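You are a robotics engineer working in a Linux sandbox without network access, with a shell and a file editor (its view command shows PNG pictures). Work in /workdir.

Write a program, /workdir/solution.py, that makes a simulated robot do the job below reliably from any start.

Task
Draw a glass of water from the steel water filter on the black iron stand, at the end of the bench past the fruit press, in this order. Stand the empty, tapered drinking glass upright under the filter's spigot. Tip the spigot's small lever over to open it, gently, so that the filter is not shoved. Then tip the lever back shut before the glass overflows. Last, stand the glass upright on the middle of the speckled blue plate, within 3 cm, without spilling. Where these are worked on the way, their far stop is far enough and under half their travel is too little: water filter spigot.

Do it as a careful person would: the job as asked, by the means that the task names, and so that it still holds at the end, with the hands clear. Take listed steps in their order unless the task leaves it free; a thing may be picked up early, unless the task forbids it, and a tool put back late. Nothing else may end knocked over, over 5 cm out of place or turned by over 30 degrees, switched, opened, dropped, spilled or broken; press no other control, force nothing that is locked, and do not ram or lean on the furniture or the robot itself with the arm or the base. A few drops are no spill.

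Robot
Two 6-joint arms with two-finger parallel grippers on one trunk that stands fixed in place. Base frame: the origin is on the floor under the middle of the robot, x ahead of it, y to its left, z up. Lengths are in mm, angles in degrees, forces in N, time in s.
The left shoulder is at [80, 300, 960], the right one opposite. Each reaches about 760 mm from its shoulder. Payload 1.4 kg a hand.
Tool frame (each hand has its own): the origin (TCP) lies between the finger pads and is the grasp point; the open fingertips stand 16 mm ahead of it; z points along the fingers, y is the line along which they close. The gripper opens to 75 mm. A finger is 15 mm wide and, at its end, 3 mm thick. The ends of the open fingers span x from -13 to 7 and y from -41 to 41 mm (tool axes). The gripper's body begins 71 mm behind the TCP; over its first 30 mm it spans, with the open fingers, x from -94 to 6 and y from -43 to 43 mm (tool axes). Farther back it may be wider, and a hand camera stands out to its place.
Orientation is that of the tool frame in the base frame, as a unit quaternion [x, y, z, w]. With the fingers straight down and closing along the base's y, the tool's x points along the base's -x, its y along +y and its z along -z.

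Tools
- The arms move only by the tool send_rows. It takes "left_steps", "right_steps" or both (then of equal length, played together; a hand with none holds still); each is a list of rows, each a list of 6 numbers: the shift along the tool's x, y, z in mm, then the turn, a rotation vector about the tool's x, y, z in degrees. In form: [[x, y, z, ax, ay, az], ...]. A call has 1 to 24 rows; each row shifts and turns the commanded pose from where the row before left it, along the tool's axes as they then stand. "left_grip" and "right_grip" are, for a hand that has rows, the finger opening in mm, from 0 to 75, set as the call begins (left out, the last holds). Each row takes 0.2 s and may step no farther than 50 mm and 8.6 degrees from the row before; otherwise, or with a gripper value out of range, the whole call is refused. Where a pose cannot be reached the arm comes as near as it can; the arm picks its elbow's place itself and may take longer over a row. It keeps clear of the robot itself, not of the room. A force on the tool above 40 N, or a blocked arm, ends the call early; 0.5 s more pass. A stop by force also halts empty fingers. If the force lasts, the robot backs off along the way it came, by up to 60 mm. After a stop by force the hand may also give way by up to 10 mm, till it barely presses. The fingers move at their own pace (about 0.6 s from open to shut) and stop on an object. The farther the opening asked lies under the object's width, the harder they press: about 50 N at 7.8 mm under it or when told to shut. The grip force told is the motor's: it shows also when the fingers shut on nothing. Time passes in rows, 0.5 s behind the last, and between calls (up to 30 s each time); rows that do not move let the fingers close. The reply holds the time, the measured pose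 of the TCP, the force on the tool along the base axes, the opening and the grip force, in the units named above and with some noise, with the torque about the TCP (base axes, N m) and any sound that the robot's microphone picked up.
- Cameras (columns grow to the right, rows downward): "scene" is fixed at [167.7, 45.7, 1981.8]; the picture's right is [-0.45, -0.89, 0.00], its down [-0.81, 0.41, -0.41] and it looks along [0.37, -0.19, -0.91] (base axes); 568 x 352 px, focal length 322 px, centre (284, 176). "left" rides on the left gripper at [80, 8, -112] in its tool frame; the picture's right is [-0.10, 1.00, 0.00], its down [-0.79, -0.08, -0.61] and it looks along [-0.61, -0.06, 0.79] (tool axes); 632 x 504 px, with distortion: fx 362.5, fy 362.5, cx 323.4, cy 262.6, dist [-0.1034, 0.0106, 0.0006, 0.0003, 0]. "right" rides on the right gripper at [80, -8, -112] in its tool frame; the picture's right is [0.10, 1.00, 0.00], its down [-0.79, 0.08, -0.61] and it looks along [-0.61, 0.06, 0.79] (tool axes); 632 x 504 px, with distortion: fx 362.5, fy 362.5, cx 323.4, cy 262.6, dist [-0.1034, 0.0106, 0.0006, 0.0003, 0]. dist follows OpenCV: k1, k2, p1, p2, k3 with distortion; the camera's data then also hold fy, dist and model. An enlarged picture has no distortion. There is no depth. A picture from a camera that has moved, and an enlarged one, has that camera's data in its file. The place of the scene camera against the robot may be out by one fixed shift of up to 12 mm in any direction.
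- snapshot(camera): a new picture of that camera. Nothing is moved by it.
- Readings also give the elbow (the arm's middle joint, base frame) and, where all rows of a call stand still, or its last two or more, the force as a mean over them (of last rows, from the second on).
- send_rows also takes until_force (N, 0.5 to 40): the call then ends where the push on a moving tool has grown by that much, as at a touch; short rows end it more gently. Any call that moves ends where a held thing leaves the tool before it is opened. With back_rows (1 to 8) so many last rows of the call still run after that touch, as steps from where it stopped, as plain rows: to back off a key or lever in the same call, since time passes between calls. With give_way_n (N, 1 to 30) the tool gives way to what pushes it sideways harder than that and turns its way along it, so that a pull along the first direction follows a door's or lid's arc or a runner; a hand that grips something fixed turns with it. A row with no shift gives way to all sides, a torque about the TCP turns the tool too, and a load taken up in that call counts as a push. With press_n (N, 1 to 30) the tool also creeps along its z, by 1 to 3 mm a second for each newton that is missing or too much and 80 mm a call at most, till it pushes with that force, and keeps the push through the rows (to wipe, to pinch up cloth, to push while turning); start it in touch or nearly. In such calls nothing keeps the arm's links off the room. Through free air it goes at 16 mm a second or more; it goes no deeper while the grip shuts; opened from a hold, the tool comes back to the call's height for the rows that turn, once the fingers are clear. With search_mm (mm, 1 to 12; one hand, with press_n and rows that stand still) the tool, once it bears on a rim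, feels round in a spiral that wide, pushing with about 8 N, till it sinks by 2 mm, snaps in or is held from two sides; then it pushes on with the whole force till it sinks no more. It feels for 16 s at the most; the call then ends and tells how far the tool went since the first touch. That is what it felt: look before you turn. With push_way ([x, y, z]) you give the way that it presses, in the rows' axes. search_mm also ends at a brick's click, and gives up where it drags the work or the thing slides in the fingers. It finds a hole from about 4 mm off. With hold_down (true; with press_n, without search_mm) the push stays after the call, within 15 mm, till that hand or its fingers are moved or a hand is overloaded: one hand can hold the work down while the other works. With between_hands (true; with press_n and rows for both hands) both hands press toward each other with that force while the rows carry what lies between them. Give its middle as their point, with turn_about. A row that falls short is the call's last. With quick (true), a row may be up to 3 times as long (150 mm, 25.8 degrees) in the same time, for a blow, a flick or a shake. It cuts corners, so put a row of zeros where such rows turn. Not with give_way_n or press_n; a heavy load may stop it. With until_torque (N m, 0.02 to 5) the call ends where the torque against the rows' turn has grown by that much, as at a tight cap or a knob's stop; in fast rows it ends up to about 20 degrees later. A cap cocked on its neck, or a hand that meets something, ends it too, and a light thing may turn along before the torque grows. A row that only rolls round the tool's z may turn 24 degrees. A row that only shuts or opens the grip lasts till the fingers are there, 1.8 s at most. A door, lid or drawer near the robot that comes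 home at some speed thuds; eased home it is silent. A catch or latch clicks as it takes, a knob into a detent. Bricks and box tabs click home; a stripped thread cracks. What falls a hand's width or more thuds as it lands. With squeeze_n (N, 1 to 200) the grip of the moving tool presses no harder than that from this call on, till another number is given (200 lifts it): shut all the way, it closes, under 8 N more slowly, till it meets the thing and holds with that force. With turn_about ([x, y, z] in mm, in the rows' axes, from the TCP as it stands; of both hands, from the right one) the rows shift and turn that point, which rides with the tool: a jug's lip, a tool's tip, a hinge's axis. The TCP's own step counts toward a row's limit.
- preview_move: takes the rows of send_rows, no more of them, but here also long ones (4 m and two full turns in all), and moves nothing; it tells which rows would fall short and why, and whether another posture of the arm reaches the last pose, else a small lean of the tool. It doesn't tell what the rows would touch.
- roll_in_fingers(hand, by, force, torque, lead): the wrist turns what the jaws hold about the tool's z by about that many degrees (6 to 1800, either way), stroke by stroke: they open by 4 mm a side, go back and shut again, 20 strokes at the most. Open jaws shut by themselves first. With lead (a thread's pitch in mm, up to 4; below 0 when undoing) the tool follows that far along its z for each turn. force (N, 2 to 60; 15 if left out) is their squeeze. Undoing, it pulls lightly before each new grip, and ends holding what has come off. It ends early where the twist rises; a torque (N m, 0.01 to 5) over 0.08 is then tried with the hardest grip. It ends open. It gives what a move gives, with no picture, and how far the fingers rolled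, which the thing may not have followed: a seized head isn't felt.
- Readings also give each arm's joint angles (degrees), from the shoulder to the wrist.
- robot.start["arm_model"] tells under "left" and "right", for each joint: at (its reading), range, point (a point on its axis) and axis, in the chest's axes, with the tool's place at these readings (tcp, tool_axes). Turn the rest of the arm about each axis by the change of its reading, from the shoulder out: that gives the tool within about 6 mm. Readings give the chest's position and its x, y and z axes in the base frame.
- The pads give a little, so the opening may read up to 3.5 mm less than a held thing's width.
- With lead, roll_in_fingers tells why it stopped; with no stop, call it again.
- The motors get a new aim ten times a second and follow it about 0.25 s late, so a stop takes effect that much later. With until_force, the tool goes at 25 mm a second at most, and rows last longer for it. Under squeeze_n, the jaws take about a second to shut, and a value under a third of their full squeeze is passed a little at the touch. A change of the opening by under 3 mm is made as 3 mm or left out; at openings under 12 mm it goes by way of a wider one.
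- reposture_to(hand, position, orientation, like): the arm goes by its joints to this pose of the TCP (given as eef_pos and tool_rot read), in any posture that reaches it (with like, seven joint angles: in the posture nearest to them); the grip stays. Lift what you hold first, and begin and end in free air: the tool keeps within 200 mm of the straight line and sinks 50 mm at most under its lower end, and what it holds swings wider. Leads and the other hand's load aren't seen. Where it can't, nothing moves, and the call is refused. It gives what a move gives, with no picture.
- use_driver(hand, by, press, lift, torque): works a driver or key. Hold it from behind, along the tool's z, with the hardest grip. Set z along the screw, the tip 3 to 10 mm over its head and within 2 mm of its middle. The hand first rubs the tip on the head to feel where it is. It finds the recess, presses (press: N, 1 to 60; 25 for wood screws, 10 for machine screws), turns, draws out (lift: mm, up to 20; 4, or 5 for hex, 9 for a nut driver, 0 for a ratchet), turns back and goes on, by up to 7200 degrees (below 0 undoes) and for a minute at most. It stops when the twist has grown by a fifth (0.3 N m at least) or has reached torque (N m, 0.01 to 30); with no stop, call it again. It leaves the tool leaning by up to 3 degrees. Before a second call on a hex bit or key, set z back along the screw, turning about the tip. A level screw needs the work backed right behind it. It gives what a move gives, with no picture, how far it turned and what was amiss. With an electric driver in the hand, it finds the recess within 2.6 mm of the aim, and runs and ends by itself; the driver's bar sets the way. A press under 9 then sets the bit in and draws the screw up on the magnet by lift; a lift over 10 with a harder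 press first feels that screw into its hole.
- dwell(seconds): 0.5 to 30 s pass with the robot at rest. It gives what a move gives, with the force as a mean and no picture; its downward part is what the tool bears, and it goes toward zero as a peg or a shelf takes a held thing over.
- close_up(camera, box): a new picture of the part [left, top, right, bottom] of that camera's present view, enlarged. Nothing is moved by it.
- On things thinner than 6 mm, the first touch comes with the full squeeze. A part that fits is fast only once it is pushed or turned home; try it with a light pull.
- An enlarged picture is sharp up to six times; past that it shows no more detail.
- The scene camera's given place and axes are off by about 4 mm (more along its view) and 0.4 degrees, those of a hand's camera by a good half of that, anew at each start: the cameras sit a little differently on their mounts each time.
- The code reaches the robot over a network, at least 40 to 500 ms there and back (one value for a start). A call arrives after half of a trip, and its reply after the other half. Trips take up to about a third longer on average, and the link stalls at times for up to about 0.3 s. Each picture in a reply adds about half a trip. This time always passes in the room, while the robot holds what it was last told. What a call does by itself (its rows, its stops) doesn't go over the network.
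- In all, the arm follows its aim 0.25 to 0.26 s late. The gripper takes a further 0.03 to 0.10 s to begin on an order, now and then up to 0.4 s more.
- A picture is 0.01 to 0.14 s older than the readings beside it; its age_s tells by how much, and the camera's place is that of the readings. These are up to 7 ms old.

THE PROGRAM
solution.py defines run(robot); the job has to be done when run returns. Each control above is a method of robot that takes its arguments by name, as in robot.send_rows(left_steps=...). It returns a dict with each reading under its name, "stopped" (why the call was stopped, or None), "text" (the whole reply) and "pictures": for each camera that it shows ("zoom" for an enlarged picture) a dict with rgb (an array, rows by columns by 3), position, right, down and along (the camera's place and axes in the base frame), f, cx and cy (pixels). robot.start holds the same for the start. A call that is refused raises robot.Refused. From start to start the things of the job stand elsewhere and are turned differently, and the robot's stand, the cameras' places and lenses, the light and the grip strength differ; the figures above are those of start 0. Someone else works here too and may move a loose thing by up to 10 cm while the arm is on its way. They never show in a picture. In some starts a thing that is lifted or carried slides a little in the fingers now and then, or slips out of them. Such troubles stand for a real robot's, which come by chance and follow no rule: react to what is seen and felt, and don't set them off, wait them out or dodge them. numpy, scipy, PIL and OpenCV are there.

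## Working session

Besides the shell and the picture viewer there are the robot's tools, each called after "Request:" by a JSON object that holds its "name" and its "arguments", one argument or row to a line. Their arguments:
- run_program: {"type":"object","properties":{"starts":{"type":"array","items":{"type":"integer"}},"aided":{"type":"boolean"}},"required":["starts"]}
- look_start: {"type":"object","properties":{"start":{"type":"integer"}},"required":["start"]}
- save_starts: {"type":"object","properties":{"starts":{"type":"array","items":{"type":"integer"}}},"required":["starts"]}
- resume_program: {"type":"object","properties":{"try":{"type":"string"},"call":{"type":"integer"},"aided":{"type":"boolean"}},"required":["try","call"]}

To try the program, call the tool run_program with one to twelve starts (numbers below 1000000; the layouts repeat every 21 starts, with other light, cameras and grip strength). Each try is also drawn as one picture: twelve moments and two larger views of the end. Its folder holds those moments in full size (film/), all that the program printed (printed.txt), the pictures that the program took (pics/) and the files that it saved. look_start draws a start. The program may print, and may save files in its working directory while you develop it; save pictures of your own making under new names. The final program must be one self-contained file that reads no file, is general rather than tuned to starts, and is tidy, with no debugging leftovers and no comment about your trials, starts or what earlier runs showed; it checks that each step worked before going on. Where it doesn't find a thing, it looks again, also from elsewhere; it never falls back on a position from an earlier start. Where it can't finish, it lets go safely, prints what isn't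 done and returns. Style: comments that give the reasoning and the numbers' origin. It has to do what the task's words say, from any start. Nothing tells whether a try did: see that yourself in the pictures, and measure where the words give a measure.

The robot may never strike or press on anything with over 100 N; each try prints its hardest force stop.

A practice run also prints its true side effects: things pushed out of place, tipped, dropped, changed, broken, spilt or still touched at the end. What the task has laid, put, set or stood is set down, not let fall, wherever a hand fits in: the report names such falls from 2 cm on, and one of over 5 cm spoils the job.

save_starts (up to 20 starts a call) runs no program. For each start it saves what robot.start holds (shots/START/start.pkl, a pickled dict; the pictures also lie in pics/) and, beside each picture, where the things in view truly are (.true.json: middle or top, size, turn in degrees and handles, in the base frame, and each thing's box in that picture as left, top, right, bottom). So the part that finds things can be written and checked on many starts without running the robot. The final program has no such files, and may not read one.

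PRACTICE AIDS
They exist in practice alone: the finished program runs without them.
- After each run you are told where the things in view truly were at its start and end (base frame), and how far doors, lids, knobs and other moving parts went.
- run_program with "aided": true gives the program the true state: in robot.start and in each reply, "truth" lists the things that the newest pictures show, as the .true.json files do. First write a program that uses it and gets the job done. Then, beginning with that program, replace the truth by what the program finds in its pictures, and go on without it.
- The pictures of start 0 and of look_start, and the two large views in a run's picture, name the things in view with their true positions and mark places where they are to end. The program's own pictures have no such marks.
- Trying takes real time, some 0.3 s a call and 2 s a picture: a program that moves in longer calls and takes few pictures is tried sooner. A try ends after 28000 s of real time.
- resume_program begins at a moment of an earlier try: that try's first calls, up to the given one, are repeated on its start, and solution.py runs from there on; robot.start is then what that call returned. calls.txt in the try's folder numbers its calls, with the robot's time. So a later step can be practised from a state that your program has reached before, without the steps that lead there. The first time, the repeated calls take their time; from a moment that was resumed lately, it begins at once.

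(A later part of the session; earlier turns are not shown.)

Request:
{"name": "run_program", "arguments": {
  "starts": [212,213,214,215,216,217,218,219,220],
  "aided": false
}}

```text
start 212: the program ran to its end; ended at 186 s after 140 calls; force stops 0; side effects: none; picture: runs/030_start212/film.png
truly, at the start (base frame, mm): drinking glass middle [532.0, -91.0, 968.0], turned 146.0 degrees; spot under the filter spigot top [685.0, -450.0, 910.0], turned -90.0 degrees; dinner plate middle [493.0, 119.0, 921.0], turned -87.0 degrees; coffee bean jar middle [500.0, 350.0, 960.0], turned 90.0 degrees; mug middle [471.0, 540.0, 954.0], turned 180.0 degrees; mug middle [610.0, 469.0, 954.0], turned 90.0 degrees; fifth bench cabinet drawer middle [644.0, -230.0, 755.0], slid to 0.0 (shut 0.0, open 410.0); fourth bench cabinet top drawer middle [644.0, 510.0, 755.0], slid to 0.0 (shut 0.0, open 410.0); coffee mill crank middle [675.0, 150.0, 1073.0], turned to 0.0 degrees (shut 0.0, open 360.0)
truly, at the end (base frame, mm): drinking glass middle [491.0, 118.0, 973.0], turned 163.0 degrees; spot under the filter spigot top [685.0, -450.0, 910.0], turned -90.0 degrees; dinner plate middle [493.0, 119.0, 921.0], turned -87.0 degrees; coffee bean jar middle [500.0, 350.0, 960.0], turned 90.0 degrees; mug middle [471.0, 540.0, 954.0], turned 180.0 degrees; mug middle [610.0, 469.0, 954.0], turned 90.0 degrees; coffee mill crank middle [675.0, 150.0, 1073.0], turned to 0.0 degrees (shut 0.0, open 360.0); grain mill crank middle [687.0, 480.0, 1091.0], turned to 0.0 degrees (shut 0.0, open 360.0)
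truly, parts that move: fifth bench cabinet drawer slides from 0 (shut) to 410 (open) mm: 0 at the start, 0 to 0 on the way, 0 at the end; fourth bench cabinet top drawer slides from 0 (shut) to 410 (open) mm: 0 at the start, 0 to 0 on the way, 0 at the end; coffee mill crank turns from 0 (shut) to 360 (open) degrees: 0 at the start, 0 to 0 on the way, 0 at the end; water filter spigot turns from 0 (shut) to 50 (open) degrees: -0 at the start, -0 to -0 on the way, 0 at the end; fruit press lever turns from 0 (shut) to 75 (open) degrees: 0 at the start, 0 to 0 on the way, 0 at the end; grain mill crank turns from 0 (shut) to 360 (open) degrees: 0 at the start, 0 to 0 on the way, 0 at the end
The glass holds about 223 ml.
The glass stands 2 mm from the plate's middle.

start 213: the program ran to its end; ended at 171 s after 125 calls; force stops 0; side effects: none; picture: runs/030_start213/film.png
truly, at the start (base frame, mm): drinking glass middle [449.0, -472.0, 968.0], turned -60.0 degrees; spot under the filter spigot top [685.0, -500.0, 910.0], turned -90.0 degrees; dinner plate middle [513.0, -56.0, 921.0], turned -169.0 degrees; mug middle [471.0, 337.0, 954.0], turned 180.0 degrees; coffee bean jar middle [500.0, 147.0, 960.0], turned 90.0 degrees; dent corn jar middle [500.0, 477.0, 960.0], turned 90.0 degrees; mug middle [610.0, 266.0, 954.0], turned 90.0 degrees; venison cube middle [486.0, 582.0, 930.0], turned 90.0 degrees; venison cube middle [515.0, 582.0, 930.0], turned 90.0 degrees; meat bowl middle [500.0, 597.0, 933.0], turned 90.0 degrees; fourth bench cabinet top drawer middle [644.0, 460.0, 755.0], slid to 0.0 (shut 0.0, open 410.0)
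truly, at the end (base frame, mm): drinking glass middle [511.0, -57.0, 973.0], turned -8.0 degrees; spot under the filter spigot top [685.0, -500.0, 910.0], turned -90.0 degrees; dinner plate middle [513.0, -56.0, 921.0], turned -169.0 degrees; mug middle [471.0, 337.0, 954.0], turned 180.0 degrees; coffee bean jar middle [500.0, 147.0, 960.0], turned 90.0 degrees; dent corn jar middle [500.0, 477.0, 960.0], turned 90.0 degrees; mug middle [610.0, 266.0, 954.0], turned 90.0 degrees; venison cube middle [486.0, 582.0, 930.0], turned 90.0 degrees; venison cube middle [515.0, 582.0, 930.0], turned 90.0 degrees; meat bowl middle [500.0, 597.0, 933.0], turned 90.0 degrees; grain mill crank middle [687.0, 430.0, 1091.0], turned to 0.0 degrees (shut 0.0, open 360.0); coffee mill crank middle [675.0, 100.0, 1073.0], turned to 0.0 degrees (shut 0.0, open 360.0)
truly, parts that move: fourth bench cabinet top drawer slides from 0 (shut) to 410 (open) mm: 0 at the start, 0 to 0 on the way, 0 at the end; water filter spigot turns from 0 (shut) to 50 (open) degrees: -0 at the start, -0 to -0 on the way, 0 at the end; fruit press lever turns from 0 (shut) to 75 (open) degrees: 0 at the start, 0 to 0 on the way, 0 at the end; fifth bench cabinet drawer slides from 0 (shut) to 410 (open) mm: 0 at the start, 0 to 0 on the way, 0 at the end; grain mill crank turns from 0 (shut) to 360 (open) degrees: 0 at the start, 0 to 0 on the way, 0 at the end; coffee mill crank turns from 0 (shut) to 360 (open) degrees: 0 at the start, 0 to 0 on the way, 0 at the end
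The glass holds about 216 ml.
The glass stands 1 mm from the plate's middle.

start 214: the program ran to its end; ended at 339 s after 182 calls; force stops 0; side effects: none; picture: runs/030_start214/film.png
truly, at the start (base frame, mm): drinking glass middle [586.0, -147.0, 968.0], turned -126.0 degrees; spot under the filter spigot top [685.0, -450.0, 910.0], turned -90.0 degrees; dinner plate middle [594.0, 163.0, 921.0], turned -13.0 degrees; coffee bean jar middle [500.0, 384.0, 960.0], turned 90.0 degrees; mug middle [610.0, 503.0, 954.0], turned 90.0 degrees; fifth bench cabinet drawer middle [644.0, -230.0, 755.0], slid to 0.0 (shut 0.0, open 410.0); fourth bench cabinet top drawer middle [644.0, 510.0, 755.0], slid to 0.0 (shut 0.0, open 410.0); coffee mill crank middle [675.0, 150.0, 1073.0], turned to 0.0 degrees (shut 0.0, open 360.0)
truly, at the end (base frame, mm): drinking glass middle [593.0, 165.0, 973.0], turned -104.0 degrees; spot under the filter spigot top [685.0, -450.0, 910.0], turned -90.0 degrees; dinner plate middle [594.0, 163.0, 921.0], turned -13.0 degrees; coffee bean jar middle [500.0, 384.0, 960.0], turned 90.0 degrees; coffee mill crank middle [675.0, 150.0, 1073.0], turned to 0.0 degrees (shut 0.0, open 360.0)
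truly, parts that move: fifth bench cabinet drawer slides from 0 (shut) to 410 (open) mm: 0 at the start, 0 to 0 on the way, 0 at the end; fourth bench cabinet top drawer slides from 0 (shut) to 410 (open) mm: 0 at the start, 0 to 0 on the way, 0 at the end; coffee mill crank turns from 0 (shut) to 360 (open) degrees: 0 at the start, 0 to 0 on the way, 0 at the end; water filter spigot turns from 0 (shut) to 50 (open) degrees: -0 at the start, -0 to 0.1 on the way, 0 at the end; fruit press lever turns from 0 (shut) to 75 (open) degrees: 0 at the start, 0 to 0 on the way, 0 at the end; grain mill crank turns from 0 (shut) to 360 (open) degrees: 0 at the start, 0 to 0 on the way, 0 at the end
The glass holds about 235 ml.
Trouble: the glass has slid in the fingers
The glass stands 6 mm from the plate's middle.

start 215: the program ran to its end; ended at 171 s after 122 calls; force stops 0; side effects: none; picture: runs/030_start215/film.png
truly, at the start (base frame, mm): drinking glass middle [559.0, -404.0, 968.0], turned 20.0 degrees; spot under the filter spigot top [685.0, -450.0, 910.0], turned -90.0 degrees; dinner plate middle [608.0, 39.0, 921.0], turned -74.0 degrees; coffee bean jar middle [529.0, 230.0, 960.0], turned 90.0 degrees; mug middle [500.0, 420.0, 954.0], turned 180.0 degrees; mug middle [639.0, 349.0, 954.0], turned 90.0 degrees; dent corn jar middle [529.0, 560.0, 960.0], turned 90.0 degrees; fifth bench cabinet drawer middle [644.0, -230.0, 755.0], slid to 0.0 (shut 0.0, open 410.0); fourth bench cabinet top drawer middle [644.0, 510.0, 755.0], slid to 0.0 (shut 0.0, open 410.0); coffee mill crank middle [675.0, 150.0, 1073.0], turned to 0.0 degrees (shut 0.0, open 360.0)
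truly, at the end (base frame, mm): drinking glass middle [602.0, 38.0, 973.0], turned 65.0 degrees; spot under the filter spigot top [685.0, -450.0, 910.0], turned -90.0 degrees; dinner plate middle [608.0, 39.0, 921.0], turned -74.0 degrees; coffee bean jar middle [529.0, 230.0, 960.0], turned 90.0 degrees; mug middle [500.0, 420.0, 954.0], turned 180.0 degrees; mug middle [639.0, 349.0, 954.0], turned 90.0 degrees; dent corn jar middle [529.0, 560.0, 960.0], turned 90.0 degrees; coffee mill crank middle [675.0, 150.0, 1073.0], turned to 0.0 degrees (shut 0.0, open 360.0); grain mill crank middle [687.0, 480.0, 1091.0], turned to 0.0 degrees (shut 0.0, open 360.0)
truly, parts that move: fifth bench cabinet drawer slides from 0 (shut) to 410 (open) mm: 0 at the start, 0 to 0 on the way, 0 at the end; fourth bench cabinet top drawer slides from 0 (shut) to 410 (open) mm: 0 at the start, 0 to 0 on the way, 0 at the end; coffee mill crank turns from 0 (shut) to 360 (open) degrees: 0 at the start, 0 to 0 on the way, 0 at the end; water filter spigot turns from 0 (shut) to 50 (open) degrees: -0 at the start, -0 to -0 on the way, 0 at the end; fruit press lever turns from 0 (shut) to 75 (open) degrees: 0 at the start, 0 to 0 on the way, 0 at the end; grain mill crank turns from 0 (shut) to 360 (open) degrees: 0 at the start, 0 to 0 on the way, 0 at the end
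The glass holds about 226 ml.
The glass stands 4 mm from the plate's middle.

start 216: the program ran to its end; ended at 198 s after 129 calls; force stops 0; side effects: none; picture: runs/030_start216/film.png
truly, at the start (base frame, mm): drinking glass middle [518.0, -180.0, 968.0], turned -27.0 degrees; spot under the filter spigot top [685.0, -450.0, 910.0], turned -90.0 degrees; dinner plate middle [563.0, 47.0, 921.0], turned 25.0 degrees; coffee bean jar middle [500.0, 308.0, 960.0], turned 90.0 degrees; mug middle [471.0, 498.0, 954.0], turned 180.0 degrees; mug middle [610.0, 427.0, 954.0], turned 90.0 degrees; fifth bench cabinet drawer middle [644.0, -230.0, 755.0], slid to 0.0 (shut 0.0, open 410.0); dent corn jar middle [500.0, 638.0, 960.0], turned 90.0 degrees; fourth bench cabinet top drawer middle [644.0, 510.0, 755.0], slid to 0.0 (shut 0.0, open 410.0); coffee mill crank middle [675.0, 150.0, 1073.0], turned to 0.0 degrees (shut 0.0, open 360.0)
truly, at the end (base frame, mm): drinking glass middle [561.0, 47.0, 973.0], turned -5.0 degrees; spot under the filter spigot top [685.0, -450.0, 910.0], turned -90.0 degrees; dinner plate middle [563.0, 47.0, 921.0], turned 25.0 degrees; coffee bean jar middle [500.0, 308.0, 960.0], turned 90.0 degrees; mug middle [471.0, 498.0, 954.0], turned 180.0 degrees; mug middle [610.0, 427.0, 954.0], turned 90.0 degrees; coffee mill crank middle [675.0, 150.0, 1073.0], turned to 0.0 degrees (shut 0.0, open 360.0); grain mill crank middle [687.0, 480.0, 1091.0], turned to 0.0 degrees (shut 0.0, open 360.0); dent corn jar middle [500.0, 638.0, 960.0], turned 90.0 degrees; baseboard heater thermostat dial middle [30.0, -597.0, 1215.0], turned to 0.0 degrees (shut 0.0, open 240.0)
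truly, parts that move: fifth bench cabinet drawer slides from 0 (shut) to 410 (open) mm: 0 at the start, 0 to 0 on the way, 0 at the end; fourth bench cabinet top drawer slides from 0 (shut) to 410 (open) mm: 0 at the start, 0 to 0 on the way, 0 at the end; coffee mill crank turns from 0 (shut) to 360 (open) degrees: 0 at the start, 0 to 0 on the way, 0 at the end; water filter spigot turns from 0 (shut) to 50 (open) degrees: -0 at the start, -0 to -0 on the way, 0 at the end; baseboard heater thermostat dial turns from 0 (shut) to 240 (open) degrees: 0 at the start, 0 to 0 on the way, 0 at the end; fruit press lever turns from 0 (shut) to 75 (open) degrees: 0 at the start, 0 to 0 on the way, 0 at the end; grain mill crank turns from 0 (shut) to 360 (open) degrees: 0 at the start, 0 to 0 on the way, 0 at the end
The glass holds about 219 ml.
The glass stands 5 mm from the plate's middle.

start 217: the program ran to its end; ended at 167 s after 124 calls; force stops 0; side effects: none; picture: runs/030_start217/film.png
truly, at the start (base frame, mm): drinking glass middle [522.0, -313.0, 968.0], turned 12.0 degrees; spot under the filter spigot top [685.0, -450.0, 910.0], turned -90.0 degrees; dinner plate middle [528.0, -37.0, 921.0], turned -40.0 degrees; mug middle [471.0, 382.0, 954.0], turned 180.0 degrees; coffee bean jar middle [500.0, 192.0, 960.0], turned 90.0 degrees; dent corn jar middle [500.0, 522.0, 960.0], turned 90.0 degrees; mug middle [610.0, 311.0, 954.0], turned 90.0 degrees; fifth bench cabinet drawer middle [644.0, -230.0, 755.0], slid to 0.0 (shut 0.0, open 410.0); venison cube middle [486.0, 627.0, 930.0], turned 90.0 degrees; venison cube middle [515.0, 627.0, 930.0], turned 90.0 degrees; meat bowl middle [500.0, 642.0, 933.0], turned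 90.0 degrees; venison cube middle [486.0, 656.0, 930.0], turned 90.0 degrees; venison cube middle [515.0, 656.0, 930.0], turned 90.0 degrees; fourth bench cabinet top drawer middle [644.0, 510.0, 755.0], slid to 0.0 (shut 0.0, open 410.0); coffee mill crank middle [675.0, 150.0, 1073.0], turned to 0.0 degrees (shut 0.0, open 360.0)
truly, at the end (base frame, mm): drinking glass middle [524.0, -37.0, 973.0], turned 32.0 degrees; spot under the filter spigot top [685.0, -450.0, 910.0], turned -90.0 degrees; dinner plate middle [528.0, -37.0, 921.0], turned -40.0 degrees; mug middle [471.0, 382.0, 954.0], turned 180.0 degrees; coffee bean jar middle [500.0, 192.0, 960.0], turned 90.0 degrees; dent corn jar middle [500.0, 522.0, 960.0], turned 90.0 degrees; mug middle [610.0, 311.0, 954.0], turned 90.0 degrees; coffee mill crank middle [675.0, 150.0, 1073.0], turned to 0.0 degrees (shut 0.0, open 360.0); venison cube middle [486.0, 627.0, 930.0], turned 90.0 degrees; grain mill crank middle [687.0, 480.0, 1091.0], turned to 0.0 degrees (shut 0.0, open 360.0); venison cube middle [515.0, 627.0, 930.0], turned 90.0 degrees; meat bowl middle [500.0, 642.0, 933.0], turned 90.0 degrees; venison cube middle [486.0, 656.0, 930.0], turned 90.0 degrees; venison cube middle [515.0, 656.0, 930.0], turned 90.0 degrees; baseboard heater thermostat dial middle [30.0, -597.0, 1215.0], turned to 0.0 degrees (shut 0.0, open 240.0)
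truly, parts that move: fifth bench cabinet drawer slides from 0 (shut) to 410 (open) mm: 0 at the start, 0 to 0 on the way, 0 at the end; fourth bench cabinet top drawer slides from 0 (shut) to 410 (open) mm: 0 at the start, 0 to 0 on the way, 0 at the end; coffee mill crank turns from 0 (shut) to 360 (open) degrees: 0 at the start, 0 to 0 on the way, 0 at the end; water filter spigot turns from 0 (shut) to 50 (open) degrees: -0 at the start, -0 to -0 on the way, 0 at the end; baseboard heater thermostat dial turns from 0 (shut) to 240 (open) degrees: 0 at the start, 0 to 0 on the way, 0 at the end; fruit press lever turns from 0 (shut) to 75 (open) degrees: 0 at the start, 0 to 0 on the way, 0 at the end; grain mill crank turns from 0 (shut) to 360 (open) degrees: 0 at the start, 0 to 0 on the way, 0 at the end
The glass holds about 213 ml.
The glass stands 5 mm from the plate's middle.

start 218: the program ran to its end; ended at 200 s after 127 calls; force stops 0; side effects: none; picture: runs/030_start218/film.png
truly, at the start (base frame, mm): drinking glass middle [470.0, -281.0, 968.0], turned 22.0 degrees; spot under the filter spigot top [685.0, -450.0, 910.0], turned -90.0 degrees; dinner plate middle [567.0, 79.0, 921.0], turned -138.0 degrees; coffee bean jar middle [500.0, 309.0, 960.0], turned 90.0 degrees; mug middle [471.0, 499.0, 954.0], turned 180.0 degrees; mug middle [610.0, 428.0, 954.0], turned 90.0 degrees; baseboard heater thermostat dial middle [30.0, -597.0, 1215.0], turned to 0.0 degrees (shut 0.0, open 240.0); dent corn jar middle [500.0, 639.0, 960.0], turned 90.0 degrees; fourth bench cabinet top drawer middle [644.0, 510.0, 755.0], slid to 0.0 (shut 0.0, open 410.0); hanging scale pan middle [-200.0, -393.0, 1014.0], slid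 to 0.0 (shut 0.0, open 50.0); coffee mill crank middle [675.0, 150.0, 1073.0], turned to 0.0 degrees (shut 0.0, open 360.0)
truly, at the end (base frame, mm): drinking glass middle [563.0, 79.0, 973.0], turned 75.0 degrees; spot under the filter spigot top [685.0, -450.0, 910.0], turned -90.0 degrees; dinner plate middle [567.0, 79.0, 921.0], turned -138.0 degrees; coffee bean jar middle [500.0, 309.0, 960.0], turned 90.0 degrees; mug middle [471.0, 499.0, 954.0], turned 180.0 degrees; mug middle [610.0, 428.0, 954.0], turned 90.0 degrees; coffee mill crank middle [675.0, 150.0, 1073.0], turned to 0.0 degrees (shut 0.0, open 360.0); grain mill crank middle [687.0, 480.0, 1091.0], turned to 0.0 degrees (shut 0.0, open 360.0); dent corn jar middle [500.0, 639.0, 960.0], turned 90.0 degrees; baseboard heater thermostat dial middle [30.0, -597.0, 1215.0], turned to 0.0 degrees (shut 0.0, open 240.0)
truly, parts that move: baseboard heater thermostat dial turns from 0 (shut) to 240 (open) degrees: 0 at the start, 0 to 0 on the way, 0 at the end; fourth bench cabinet top drawer slides from 0 (shut) to 410 (open) mm: 0 at the start, 0 to 0 on the way, 0 at the end; hanging scale pan slides from 0 (shut) to 50 (open) mm: 0 at the start, 0 to 0 on the way, 0 at the end; coffee mill crank turns from 0 (shut) to 360 (open) degrees: 0 at the start, 0 to 0 on the way, 0 at the end; water filter spigot turns from 0 (shut) to 50 (open) degrees: -0 at the start, -0 to -0 on the way, 0 at the end; fruit press lever turns from 0 (shut) to 75 (open) degrees: 0 at the start, 0 to 0 on the way, 0 at the end; fifth bench cabinet drawer slides from 0 (shut) to 410 (open) mm: 0 at the start, 0 to 0 on the way, 0 at the end; grain mill crank turns from 0 (shut) to 360 (open) degrees: 0 at the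 start, 0 to 0 on the way, 0 at the end
The glass holds about 216 ml.
The glass stands 3 mm from the plate's middle.

start 219: the program ran to its end; ended at 257 s after 160 calls; force stops 0; side effects: none; picture: runs/030_start219/film.png
truly, at the start (base frame, mm): drinking glass middle [607.0, -76.0, 968.0], turned 44.0 degrees; spot under the filter spigot top [685.0, -450.0, 910.0], turned -90.0 degrees; dinner plate middle [568.0, 173.0, 921.0], turned 103.0 degrees; coffee bean jar middle [500.0, 384.0, 960.0], turned 90.0 degrees; mug middle [471.0, 574.0, 954.0], turned 180.0 degrees; mug middle [610.0, 503.0, 954.0], turned 90.0 degrees; fifth bench cabinet drawer middle [644.0, -230.0, 755.0], slid to 0.0 (shut 0.0, open 410.0); fourth bench cabinet top drawer middle [644.0, 510.0, 755.0], slid to 0.0 (shut 0.0, open 410.0); coffee mill crank middle [675.0, 150.0, 1073.0], turned to 0.0 degrees (shut 0.0, open 360.0)
truly, at the end (base frame, mm): drinking glass middle [563.0, 175.0, 973.0], turned 70.0 degrees; spot under the filter spigot top [685.0, -450.0, 910.0], turned -90.0 degrees; dinner plate middle [568.0, 173.0, 921.0], turned 103.0 degrees; coffee bean jar middle [500.0, 384.0, 960.0], turned 90.0 degrees; mug middle [471.0, 574.0, 954.0], turned 180.0 degrees; mug middle [610.0, 503.0, 954.0], turned 90.0 degrees; coffee mill crank middle [675.0, 150.0, 1073.0], turned to 0.0 degrees (shut 0.0, open 360.0); grain mill crank middle [687.0, 480.0, 1091.0], turned to 0.0 degrees (shut 0.0, open 360.0)
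truly, parts that move: fifth bench cabinet drawer slides from 0 (shut) to 410 (open) mm: 0 at the start, 0 to 0 on the way, 0 at the end; fourth bench cabinet top drawer slides from 0 (shut) to 410 (open) mm: 0 at the start, 0 to 0 on the way, 0 at the end; coffee mill crank turns from 0 (shut) to 360 (open) degrees: 0 at the start, 0 to 0 on the way, 0 at the end; water filter spigot turns from 0 (shut) to 50 (open) degrees: -0 at the start, -0 to -0 on the way, 0 at the end; fruit press lever turns from 0 (shut) to 75 (open) degrees: 0 at the start, 0 to 0 on the way, 0 at the end; grain mill crank turns from 0 (shut) to 360 (open) degrees: 0 at the start, 0 to 0 on the way, 0 at the end
The glass holds about 216 ml.
The glass stands 4 mm from the plate's middle.

start 220: the program ran to its end; ended at 352 s after 273 calls; force stops 0; side effects: none; picture: runs/030_start220/film.png
truly, at the start (base frame, mm): drinking glass middle [474.0, -187.0, 968.0], turned -154.0 degrees; spot under the filter spigot top [685.0, -450.0, 910.0], turned -90.0 degrees; water filter spigot middle [690.0, -450.0, 1116.0], turned to -0.0 degrees (shut 0.0, open 50.0); dinner plate middle [566.0, 214.0, 921.0], turned -75.0 degrees; coffee bean jar middle [500.0, 412.0, 960.0], turned 90.0 degrees; fifth bench cabinet drawer middle [644.0, -230.0, 755.0], slid to 0.0 (shut 0.0, open 410.0); mug middle [610.0, 531.0, 954.0], turned 90.0 degrees; fourth bench cabinet top drawer middle [644.0, 510.0, 755.0], slid to 0.0 (shut 0.0, open 410.0); coffee mill crank middle [675.0, 150.0, 1073.0], turned to 0.0 degrees (shut 0.0, open 360.0)
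truly, at the end (base frame, mm): drinking glass middle [563.0, 213.0, 973.0], turned -120.0 degrees; spot under the filter spigot top [685.0, -450.0, 910.0], turned -90.0 degrees; water filter spigot middle [699.0, -453.0, 1116.0], turned to 0.0 degrees (shut 0.0, open 50.0); dinner plate middle [566.0, 214.0, 921.0], turned -75.0 degrees; coffee bean jar middle [500.0, 412.0, 960.0], turned 90.0 degrees; coffee mill crank middle [675.0, 150.0, 1073.0], turned to 0.0 degrees (shut 0.0, open 360.0); grain mill crank middle [687.0, 480.0, 1091.0], turned to 0.0 degrees (shut 0.0, open 360.0)
truly, parts that move: water filter spigot turns from 0 (shut) to 50 (open) degrees: -0 at the start, -0 to 50 on the way, 0 at the end; fifth bench cabinet drawer slides from 0 (shut) to 410 (open) mm: 0 at the start, 0 to 0 on the way, 0 at the end; fourth bench cabinet top drawer slides from 0 (shut) to 410 (open) mm: 0 at the start, 0 to 0 on the way, 0 at the end; coffee mill crank turns from 0 (shut) to 360 (open) degrees: 0 at the start, 0 to 0 on the way, 0 at the end; fruit press lever turns from 0 (shut) to 75 (open) degrees: 0 at the start, 0 to 0 on the way, 0 at the end; grain mill crank turns from 0 (shut) to 360 (open) degrees: 0 at the start, 0 to 0 on the way, 0 at the end
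Trouble: the glass does not get to where it is carried
The glass holds about 216 ml.
The glass stands 3 mm from the plate's middle.
```

View /workdir/runs/030_start220/film.png

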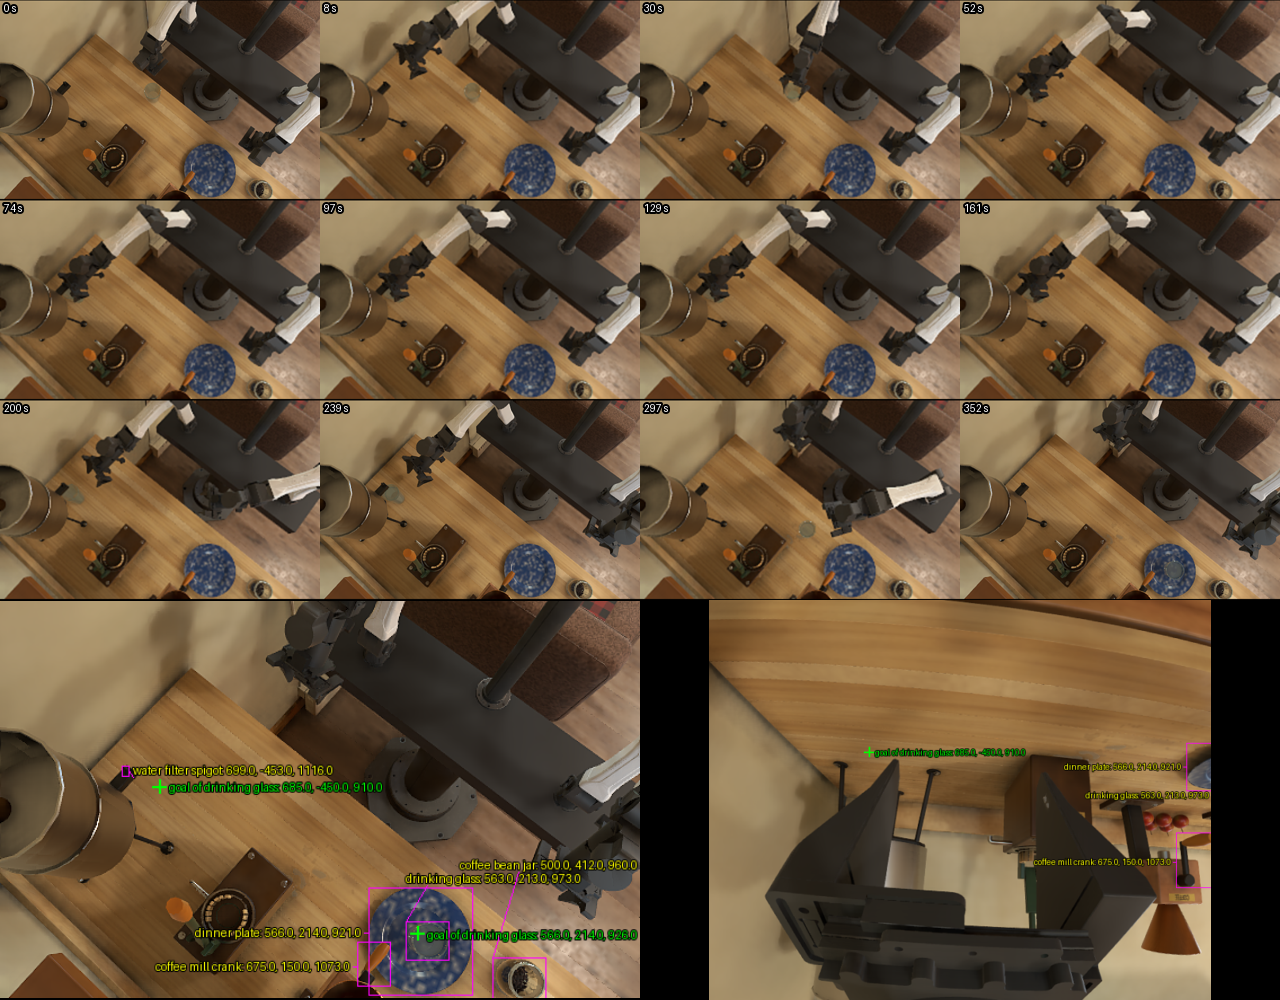

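```bash
cd /workdir/runs/030_start220; ls; cat printed.txt; wc -l calls.txt; cut -c1-200 calls.txt | head -300
```

```text
calls.txt
film
film.png
pics
printed.txt
solution.py
Trouble: the glass does not get to where it is carried
The glass holds about 216 ml.
The glass stands 3 mm from the plate's middle.
273 calls.txt
1 0.2 s snapshot
2 0.4 s close_up
3 0.9 s snapshot
4 1.4 s close_up
5 1.9 s snapshot
6 5.0 s send_rows
7 8.4 s send_rows
8 8.5 s close_up
9 9.3 s close_up
10 13.4 s send_rows
11 13.6 s snapshot
12 13.9 s close_up
13 16.6 s send_rows
14 16.7 s close_up
15 19.1 s send_rows
16 20.2 s send_rows
17 21.2 s send_rows
18 21.3 s close_up
19 23.9 s send_rows
20 24.9 s send_rows
21 25.0 s close_up
22 26.7 s send_rows
23 26.8 s snapshot
24 29.3 s send_rows
25 30.5 s send_rows
26 30.6 s snapshot
27 33.2 s send_rows
28 33.3 s snapshot
29 36.0 s send_rows
30 36.1 s snapshot
31 38.7 s send_rows
32 38.9 s snapshot
33 41.4 s send_rows
34 41.6 s snapshot
35 43.3 s send_rows
36 43.4 s snapshot
37 46.6 s send_rows
38 46.8 s snapshot
39 49.9 s send_rows
40 50.9 s send_rows
41 52.0 s send_rows
42 53.0 s send_rows
43 54.0 s send_rows
44 54.4 s snapshot
45 56.3 s send_rows
46 57.5 s send_rows
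47 58.8 s send_rows
48 60.0 s send_rows
49 61.2 s send_rows
50 61.3 s snapshot
51 63.3 s send_rows
52 64.6 s send_rows
53 65.8 s send_rows
54 67.0 s send_rows
55 68.4 s send_rows
56 68.5 s snapshot
57 70.5 s send_rows
58 71.7 s send_rows
59 72.9 s send_rows
60 74.1 s send_rows
61 75.3 s send_rows
62 75.5 s snapshot
63 77.4 s send_rows
64 78.6 s send_rows
65 79.8 s send_rows
66 81.0 s send_rows
67 82.3 s send_rows
68 82.4 s snapshot
69 84.5 s send_rows
70 85.7 s send_rows
71 86.9 s send_rows
72 88.2 s send_rows
73 89.4 s send_rows
74 89.6 s snapshot
75 91.6 s send_rows
76 93.0 s send_rows
77 94.2 s send_rows
78 95.4 s send_rows
79 96.8 s send_rows
80 96.9 s snapshot
81 99.0 s send_rows
82 100.2 s send_rows
83 101.6 s send_rows
84 102.6 s send_rows
85 103.8 s send_rows
86 103.9 s snapshot
87 106.1 s send_rows
88 107.3 s send_rows
89 108.5 s send_rows
90 109.7 s send_rows
91 110.9 s send_rows
92 111.2 s snapshot
93 113.4 s send_rows
94 114.7 s send_rows
95 115.9 s send_rows
96 117.1 s send_rows
97 118.5 s send_rows
98 118.7 s snapshot
99 120.6 s send_rows
100 121.7 s send_rows
101 122.9 s send_rows
102 124.1 s send_rows
103 125.4 s send_rows
104 125.5 s snapshot
105 127.6 s send_rows
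106 128.8 s send_rows
107 130.2 s send_rows
108 131.2 s send_rows
109 132.4 s send_rows
110 132.5 s snapshot
111 134.7 s send_rows
112 135.9 s send_rows
113 137.2 s send_rows
114 138.4 s send_rows
115 139.6 s send_rows
116 139.7 s snapshot
117 141.8 s send_rows
118 143.1 s send_rows
119 144.3 s send_rows
120 145.5 s send_rows
121 146.7 s send_rows
122 146.8 s snapshot
123 149.0 s send_rows
124 150.1 s send_rows
125 151.5 s send_rows
126 152.7 s send_rows
127 153.9 s send_rows
128 154.2 s snapshot
129 156.4 s send_rows
130 157.4 s send_rows
131 158.5 s send_rows
132 159.5 s send_rows
133 160.7 s send_rows
134 160.8 s snapshot
135 163.1 s send_rows
136 164.3 s send_rows
137 165.5 s send_rows
138 166.8 s send_rows
139 168.0 s send_rows
140 168.1 s snapshot
141 170.5 s dwell
142 170.6 s snapshot
143 173.8 s send_rows
144 175.4 s send_rows
145 176.7 s send_rows
146 179.6 s send_rows
147 182.6 s send_rows
148 183.6 s send_rows
149 185.2 s send_rows
150 186.5 s send_rows
151 186.6 s close_up
152 187.5 s close_up
153 189.7 s send_rows
154 189.8 s snapshot
155 190.2 s close_up
156 192.6 s send_rows
157 193.6 s send_rows
158 197.4 s send_rows
159 198.8 s send_rows
160 198.9 s close_up
161 199.8 s close_up
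162 200.5 s close_up
163 203.5 s send_rows
164 205.5 s send_rows
165 206.5 s send_rows
166 206.7 s close_up
167 208.6 s send_rows
168 208.7 s close_up
169 211.9 s send_rows
170 212.9 s send_rows
171 214.1 s send_rows
172 214.2 s close_up
173 215.1 s close_up
174 217.5 s send_rows
175 218.5 s send_rows
176 219.5 s send_rows
177 219.6 s close_up
178 220.8 s dwell
179 220.9 s close_up
180 222.1 s dwell
181 222.2 s close_up
182 223.4 s dwell
183 226.1 s send_rows
184 227.1 s send_rows
185 228.5 s send_rows
186 228.6 s close_up
187 229.3 s close_up
188 229.5 s close_up
189 230.8 s send_rows
190 234.6 s send_rows
191 236.0 s send_rows
192 238.8 s send_rows
193 239.0 s snapshot
194 239.3 s close_up
195 239.9 s close_up
196 241.9 s send_rows
197 242.0 s close_up
198 244.4 s send_rows
199 244.6 s close_up
200 246.8 s send_rows
201 247.0 s close_up
202 248.6 s send_rows
203 248.7 s snapshot
204 251.4 s send_rows
205 252.8 s send_rows
206 252.9 s snapshot
207 256.5 s send_rows
208 257.5 s send_rows
209 257.7 s snapshot
210 261.2 s send_rows
211 261.4 s snapshot
212 264.3 s send_rows
213 264.4 s snapshot
214 267.5 s send_rows
215 267.6 s snapshot
216 270.6 s send_rows
217 270.7 s snapshot
218 273.7 s send_rows
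219 273.8 s snapshot
220 276.8 s send_rows
221 277.8 s send_rows
222 277.9 s snapshot
223 279.7 s send_rows
224 279.9 s snapshot
225 282.3 s send_rows
226 283.9 s send_rows
227 285.2 s send_rows
228 288.1 s send_rows
229 290.1 s send_rows
230 293.3 s send_rows
231 297.1 s send_rows
232 297.2 s snapshot
233 297.7 s close_up
234 300.5 s send_rows
235 300.6 s close_up
236 303.1 s send_rows
237 304.1 s send_rows
238 304.2 s close_up
239 306.5 s send_rows
240 307.5 s send_rows
241 307.6 s close_up
242 309.5 s send_rows
243 309.6 s snapshot
244 310.7 s snapshot
245 310.9 s close_up
246 312.9 s send_rows
247 315.0 s send_rows
248 316.2 s send_rows
249 316.3 s snapshot
250 319.3 s send_rows
251 319.4 s snapshot
252 322.5 s send_rows
253 322.6 s snapshot
254 325.6 s send_rows
255 325.8 s snapshot
256 328.7 s send_rows
257 328.9 s snapshot
258 331.1 s send_rows
259 331.2 s snapshot
260 332.3 s close_up
261 334.6 s send_rows
262 334.7 s snapshot
263 335.8 s close_up
264 338.4 s send_rows
265 338.5 s snapshot
266 340.9 s send_rows
267 342.7 s send_rows
268 344.0 s send_rows
269 346.7 s send_rows
270 348.7 s send_rows
271 351.3 s send_rows
272 351.4 s close_up
273 352.1 s close_up
```

```bash
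cd /workdir/runs/030_start220; ls pics | grep png | head -80; ls /workdir/src; wc -l /workdir/src/*
```

```text
000_left.png
000_right.png
000_scene.png
001_scene.png
002_zoom.png
003_scene.png
004_zoom.png
005_scene.png
009_zoom.png
010_zoom.png
012_right.png
014_zoom.png
016_zoom.png
021_zoom.png
025_zoom.png
027_right.png
031_right.png
033_right.png
036_right.png
038_right.png
041_right.png
043_right.png
046_right.png
053_right.png
060_right.png
068_right.png
075_right.png
082_right.png
089_right.png
097_right.png
104_right.png
111_right.png
118_right.png
125_right.png
132_right.png
139_right.png
146_right.png
153_right.png
159_right.png
166_right.png
169_right.png
179_zoom.png
180_zoom.png
183_right.png
184_zoom.png
189_zoom.png
190_zoom.png
192_zoom.png
196_zoom.png
198_zoom.png
203_zoom.png
204_zoom.png
208_zoom.png
210_zoom.png
212_zoom.png
218_zoom.png
219_zoom.png
220_zoom.png
226_scene.png
227_zoom.png
228_zoom.png
230_zoom.png
232_zoom.png
234_zoom.png
236_right.png
240_right.png
243_right.png
245_right.png
247_right.png
250_right.png
252_right.png
254_right.png
257_right.png
259_right.png
268_left.png
270_zoom.png
272_zoom.png
275_zoom.png
278_zoom.png
280_left.png
10_geometry.py
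20_vision.py
30_shapes.py
35_camera.py
40_arm.py
50_gauge.py
60_job.py
   93 /workdir/src/10_geometry.py
  229 /workdir/src/20_vision.py
  115 /workdir/src/30_shapes.py
   68 /workdir/src/35_camera.py
  291 /workdir/src/40_arm.py
   33 /workdir/src/50_gauge.py
  567 /workdir/src/60_job.py
 1396 total
```

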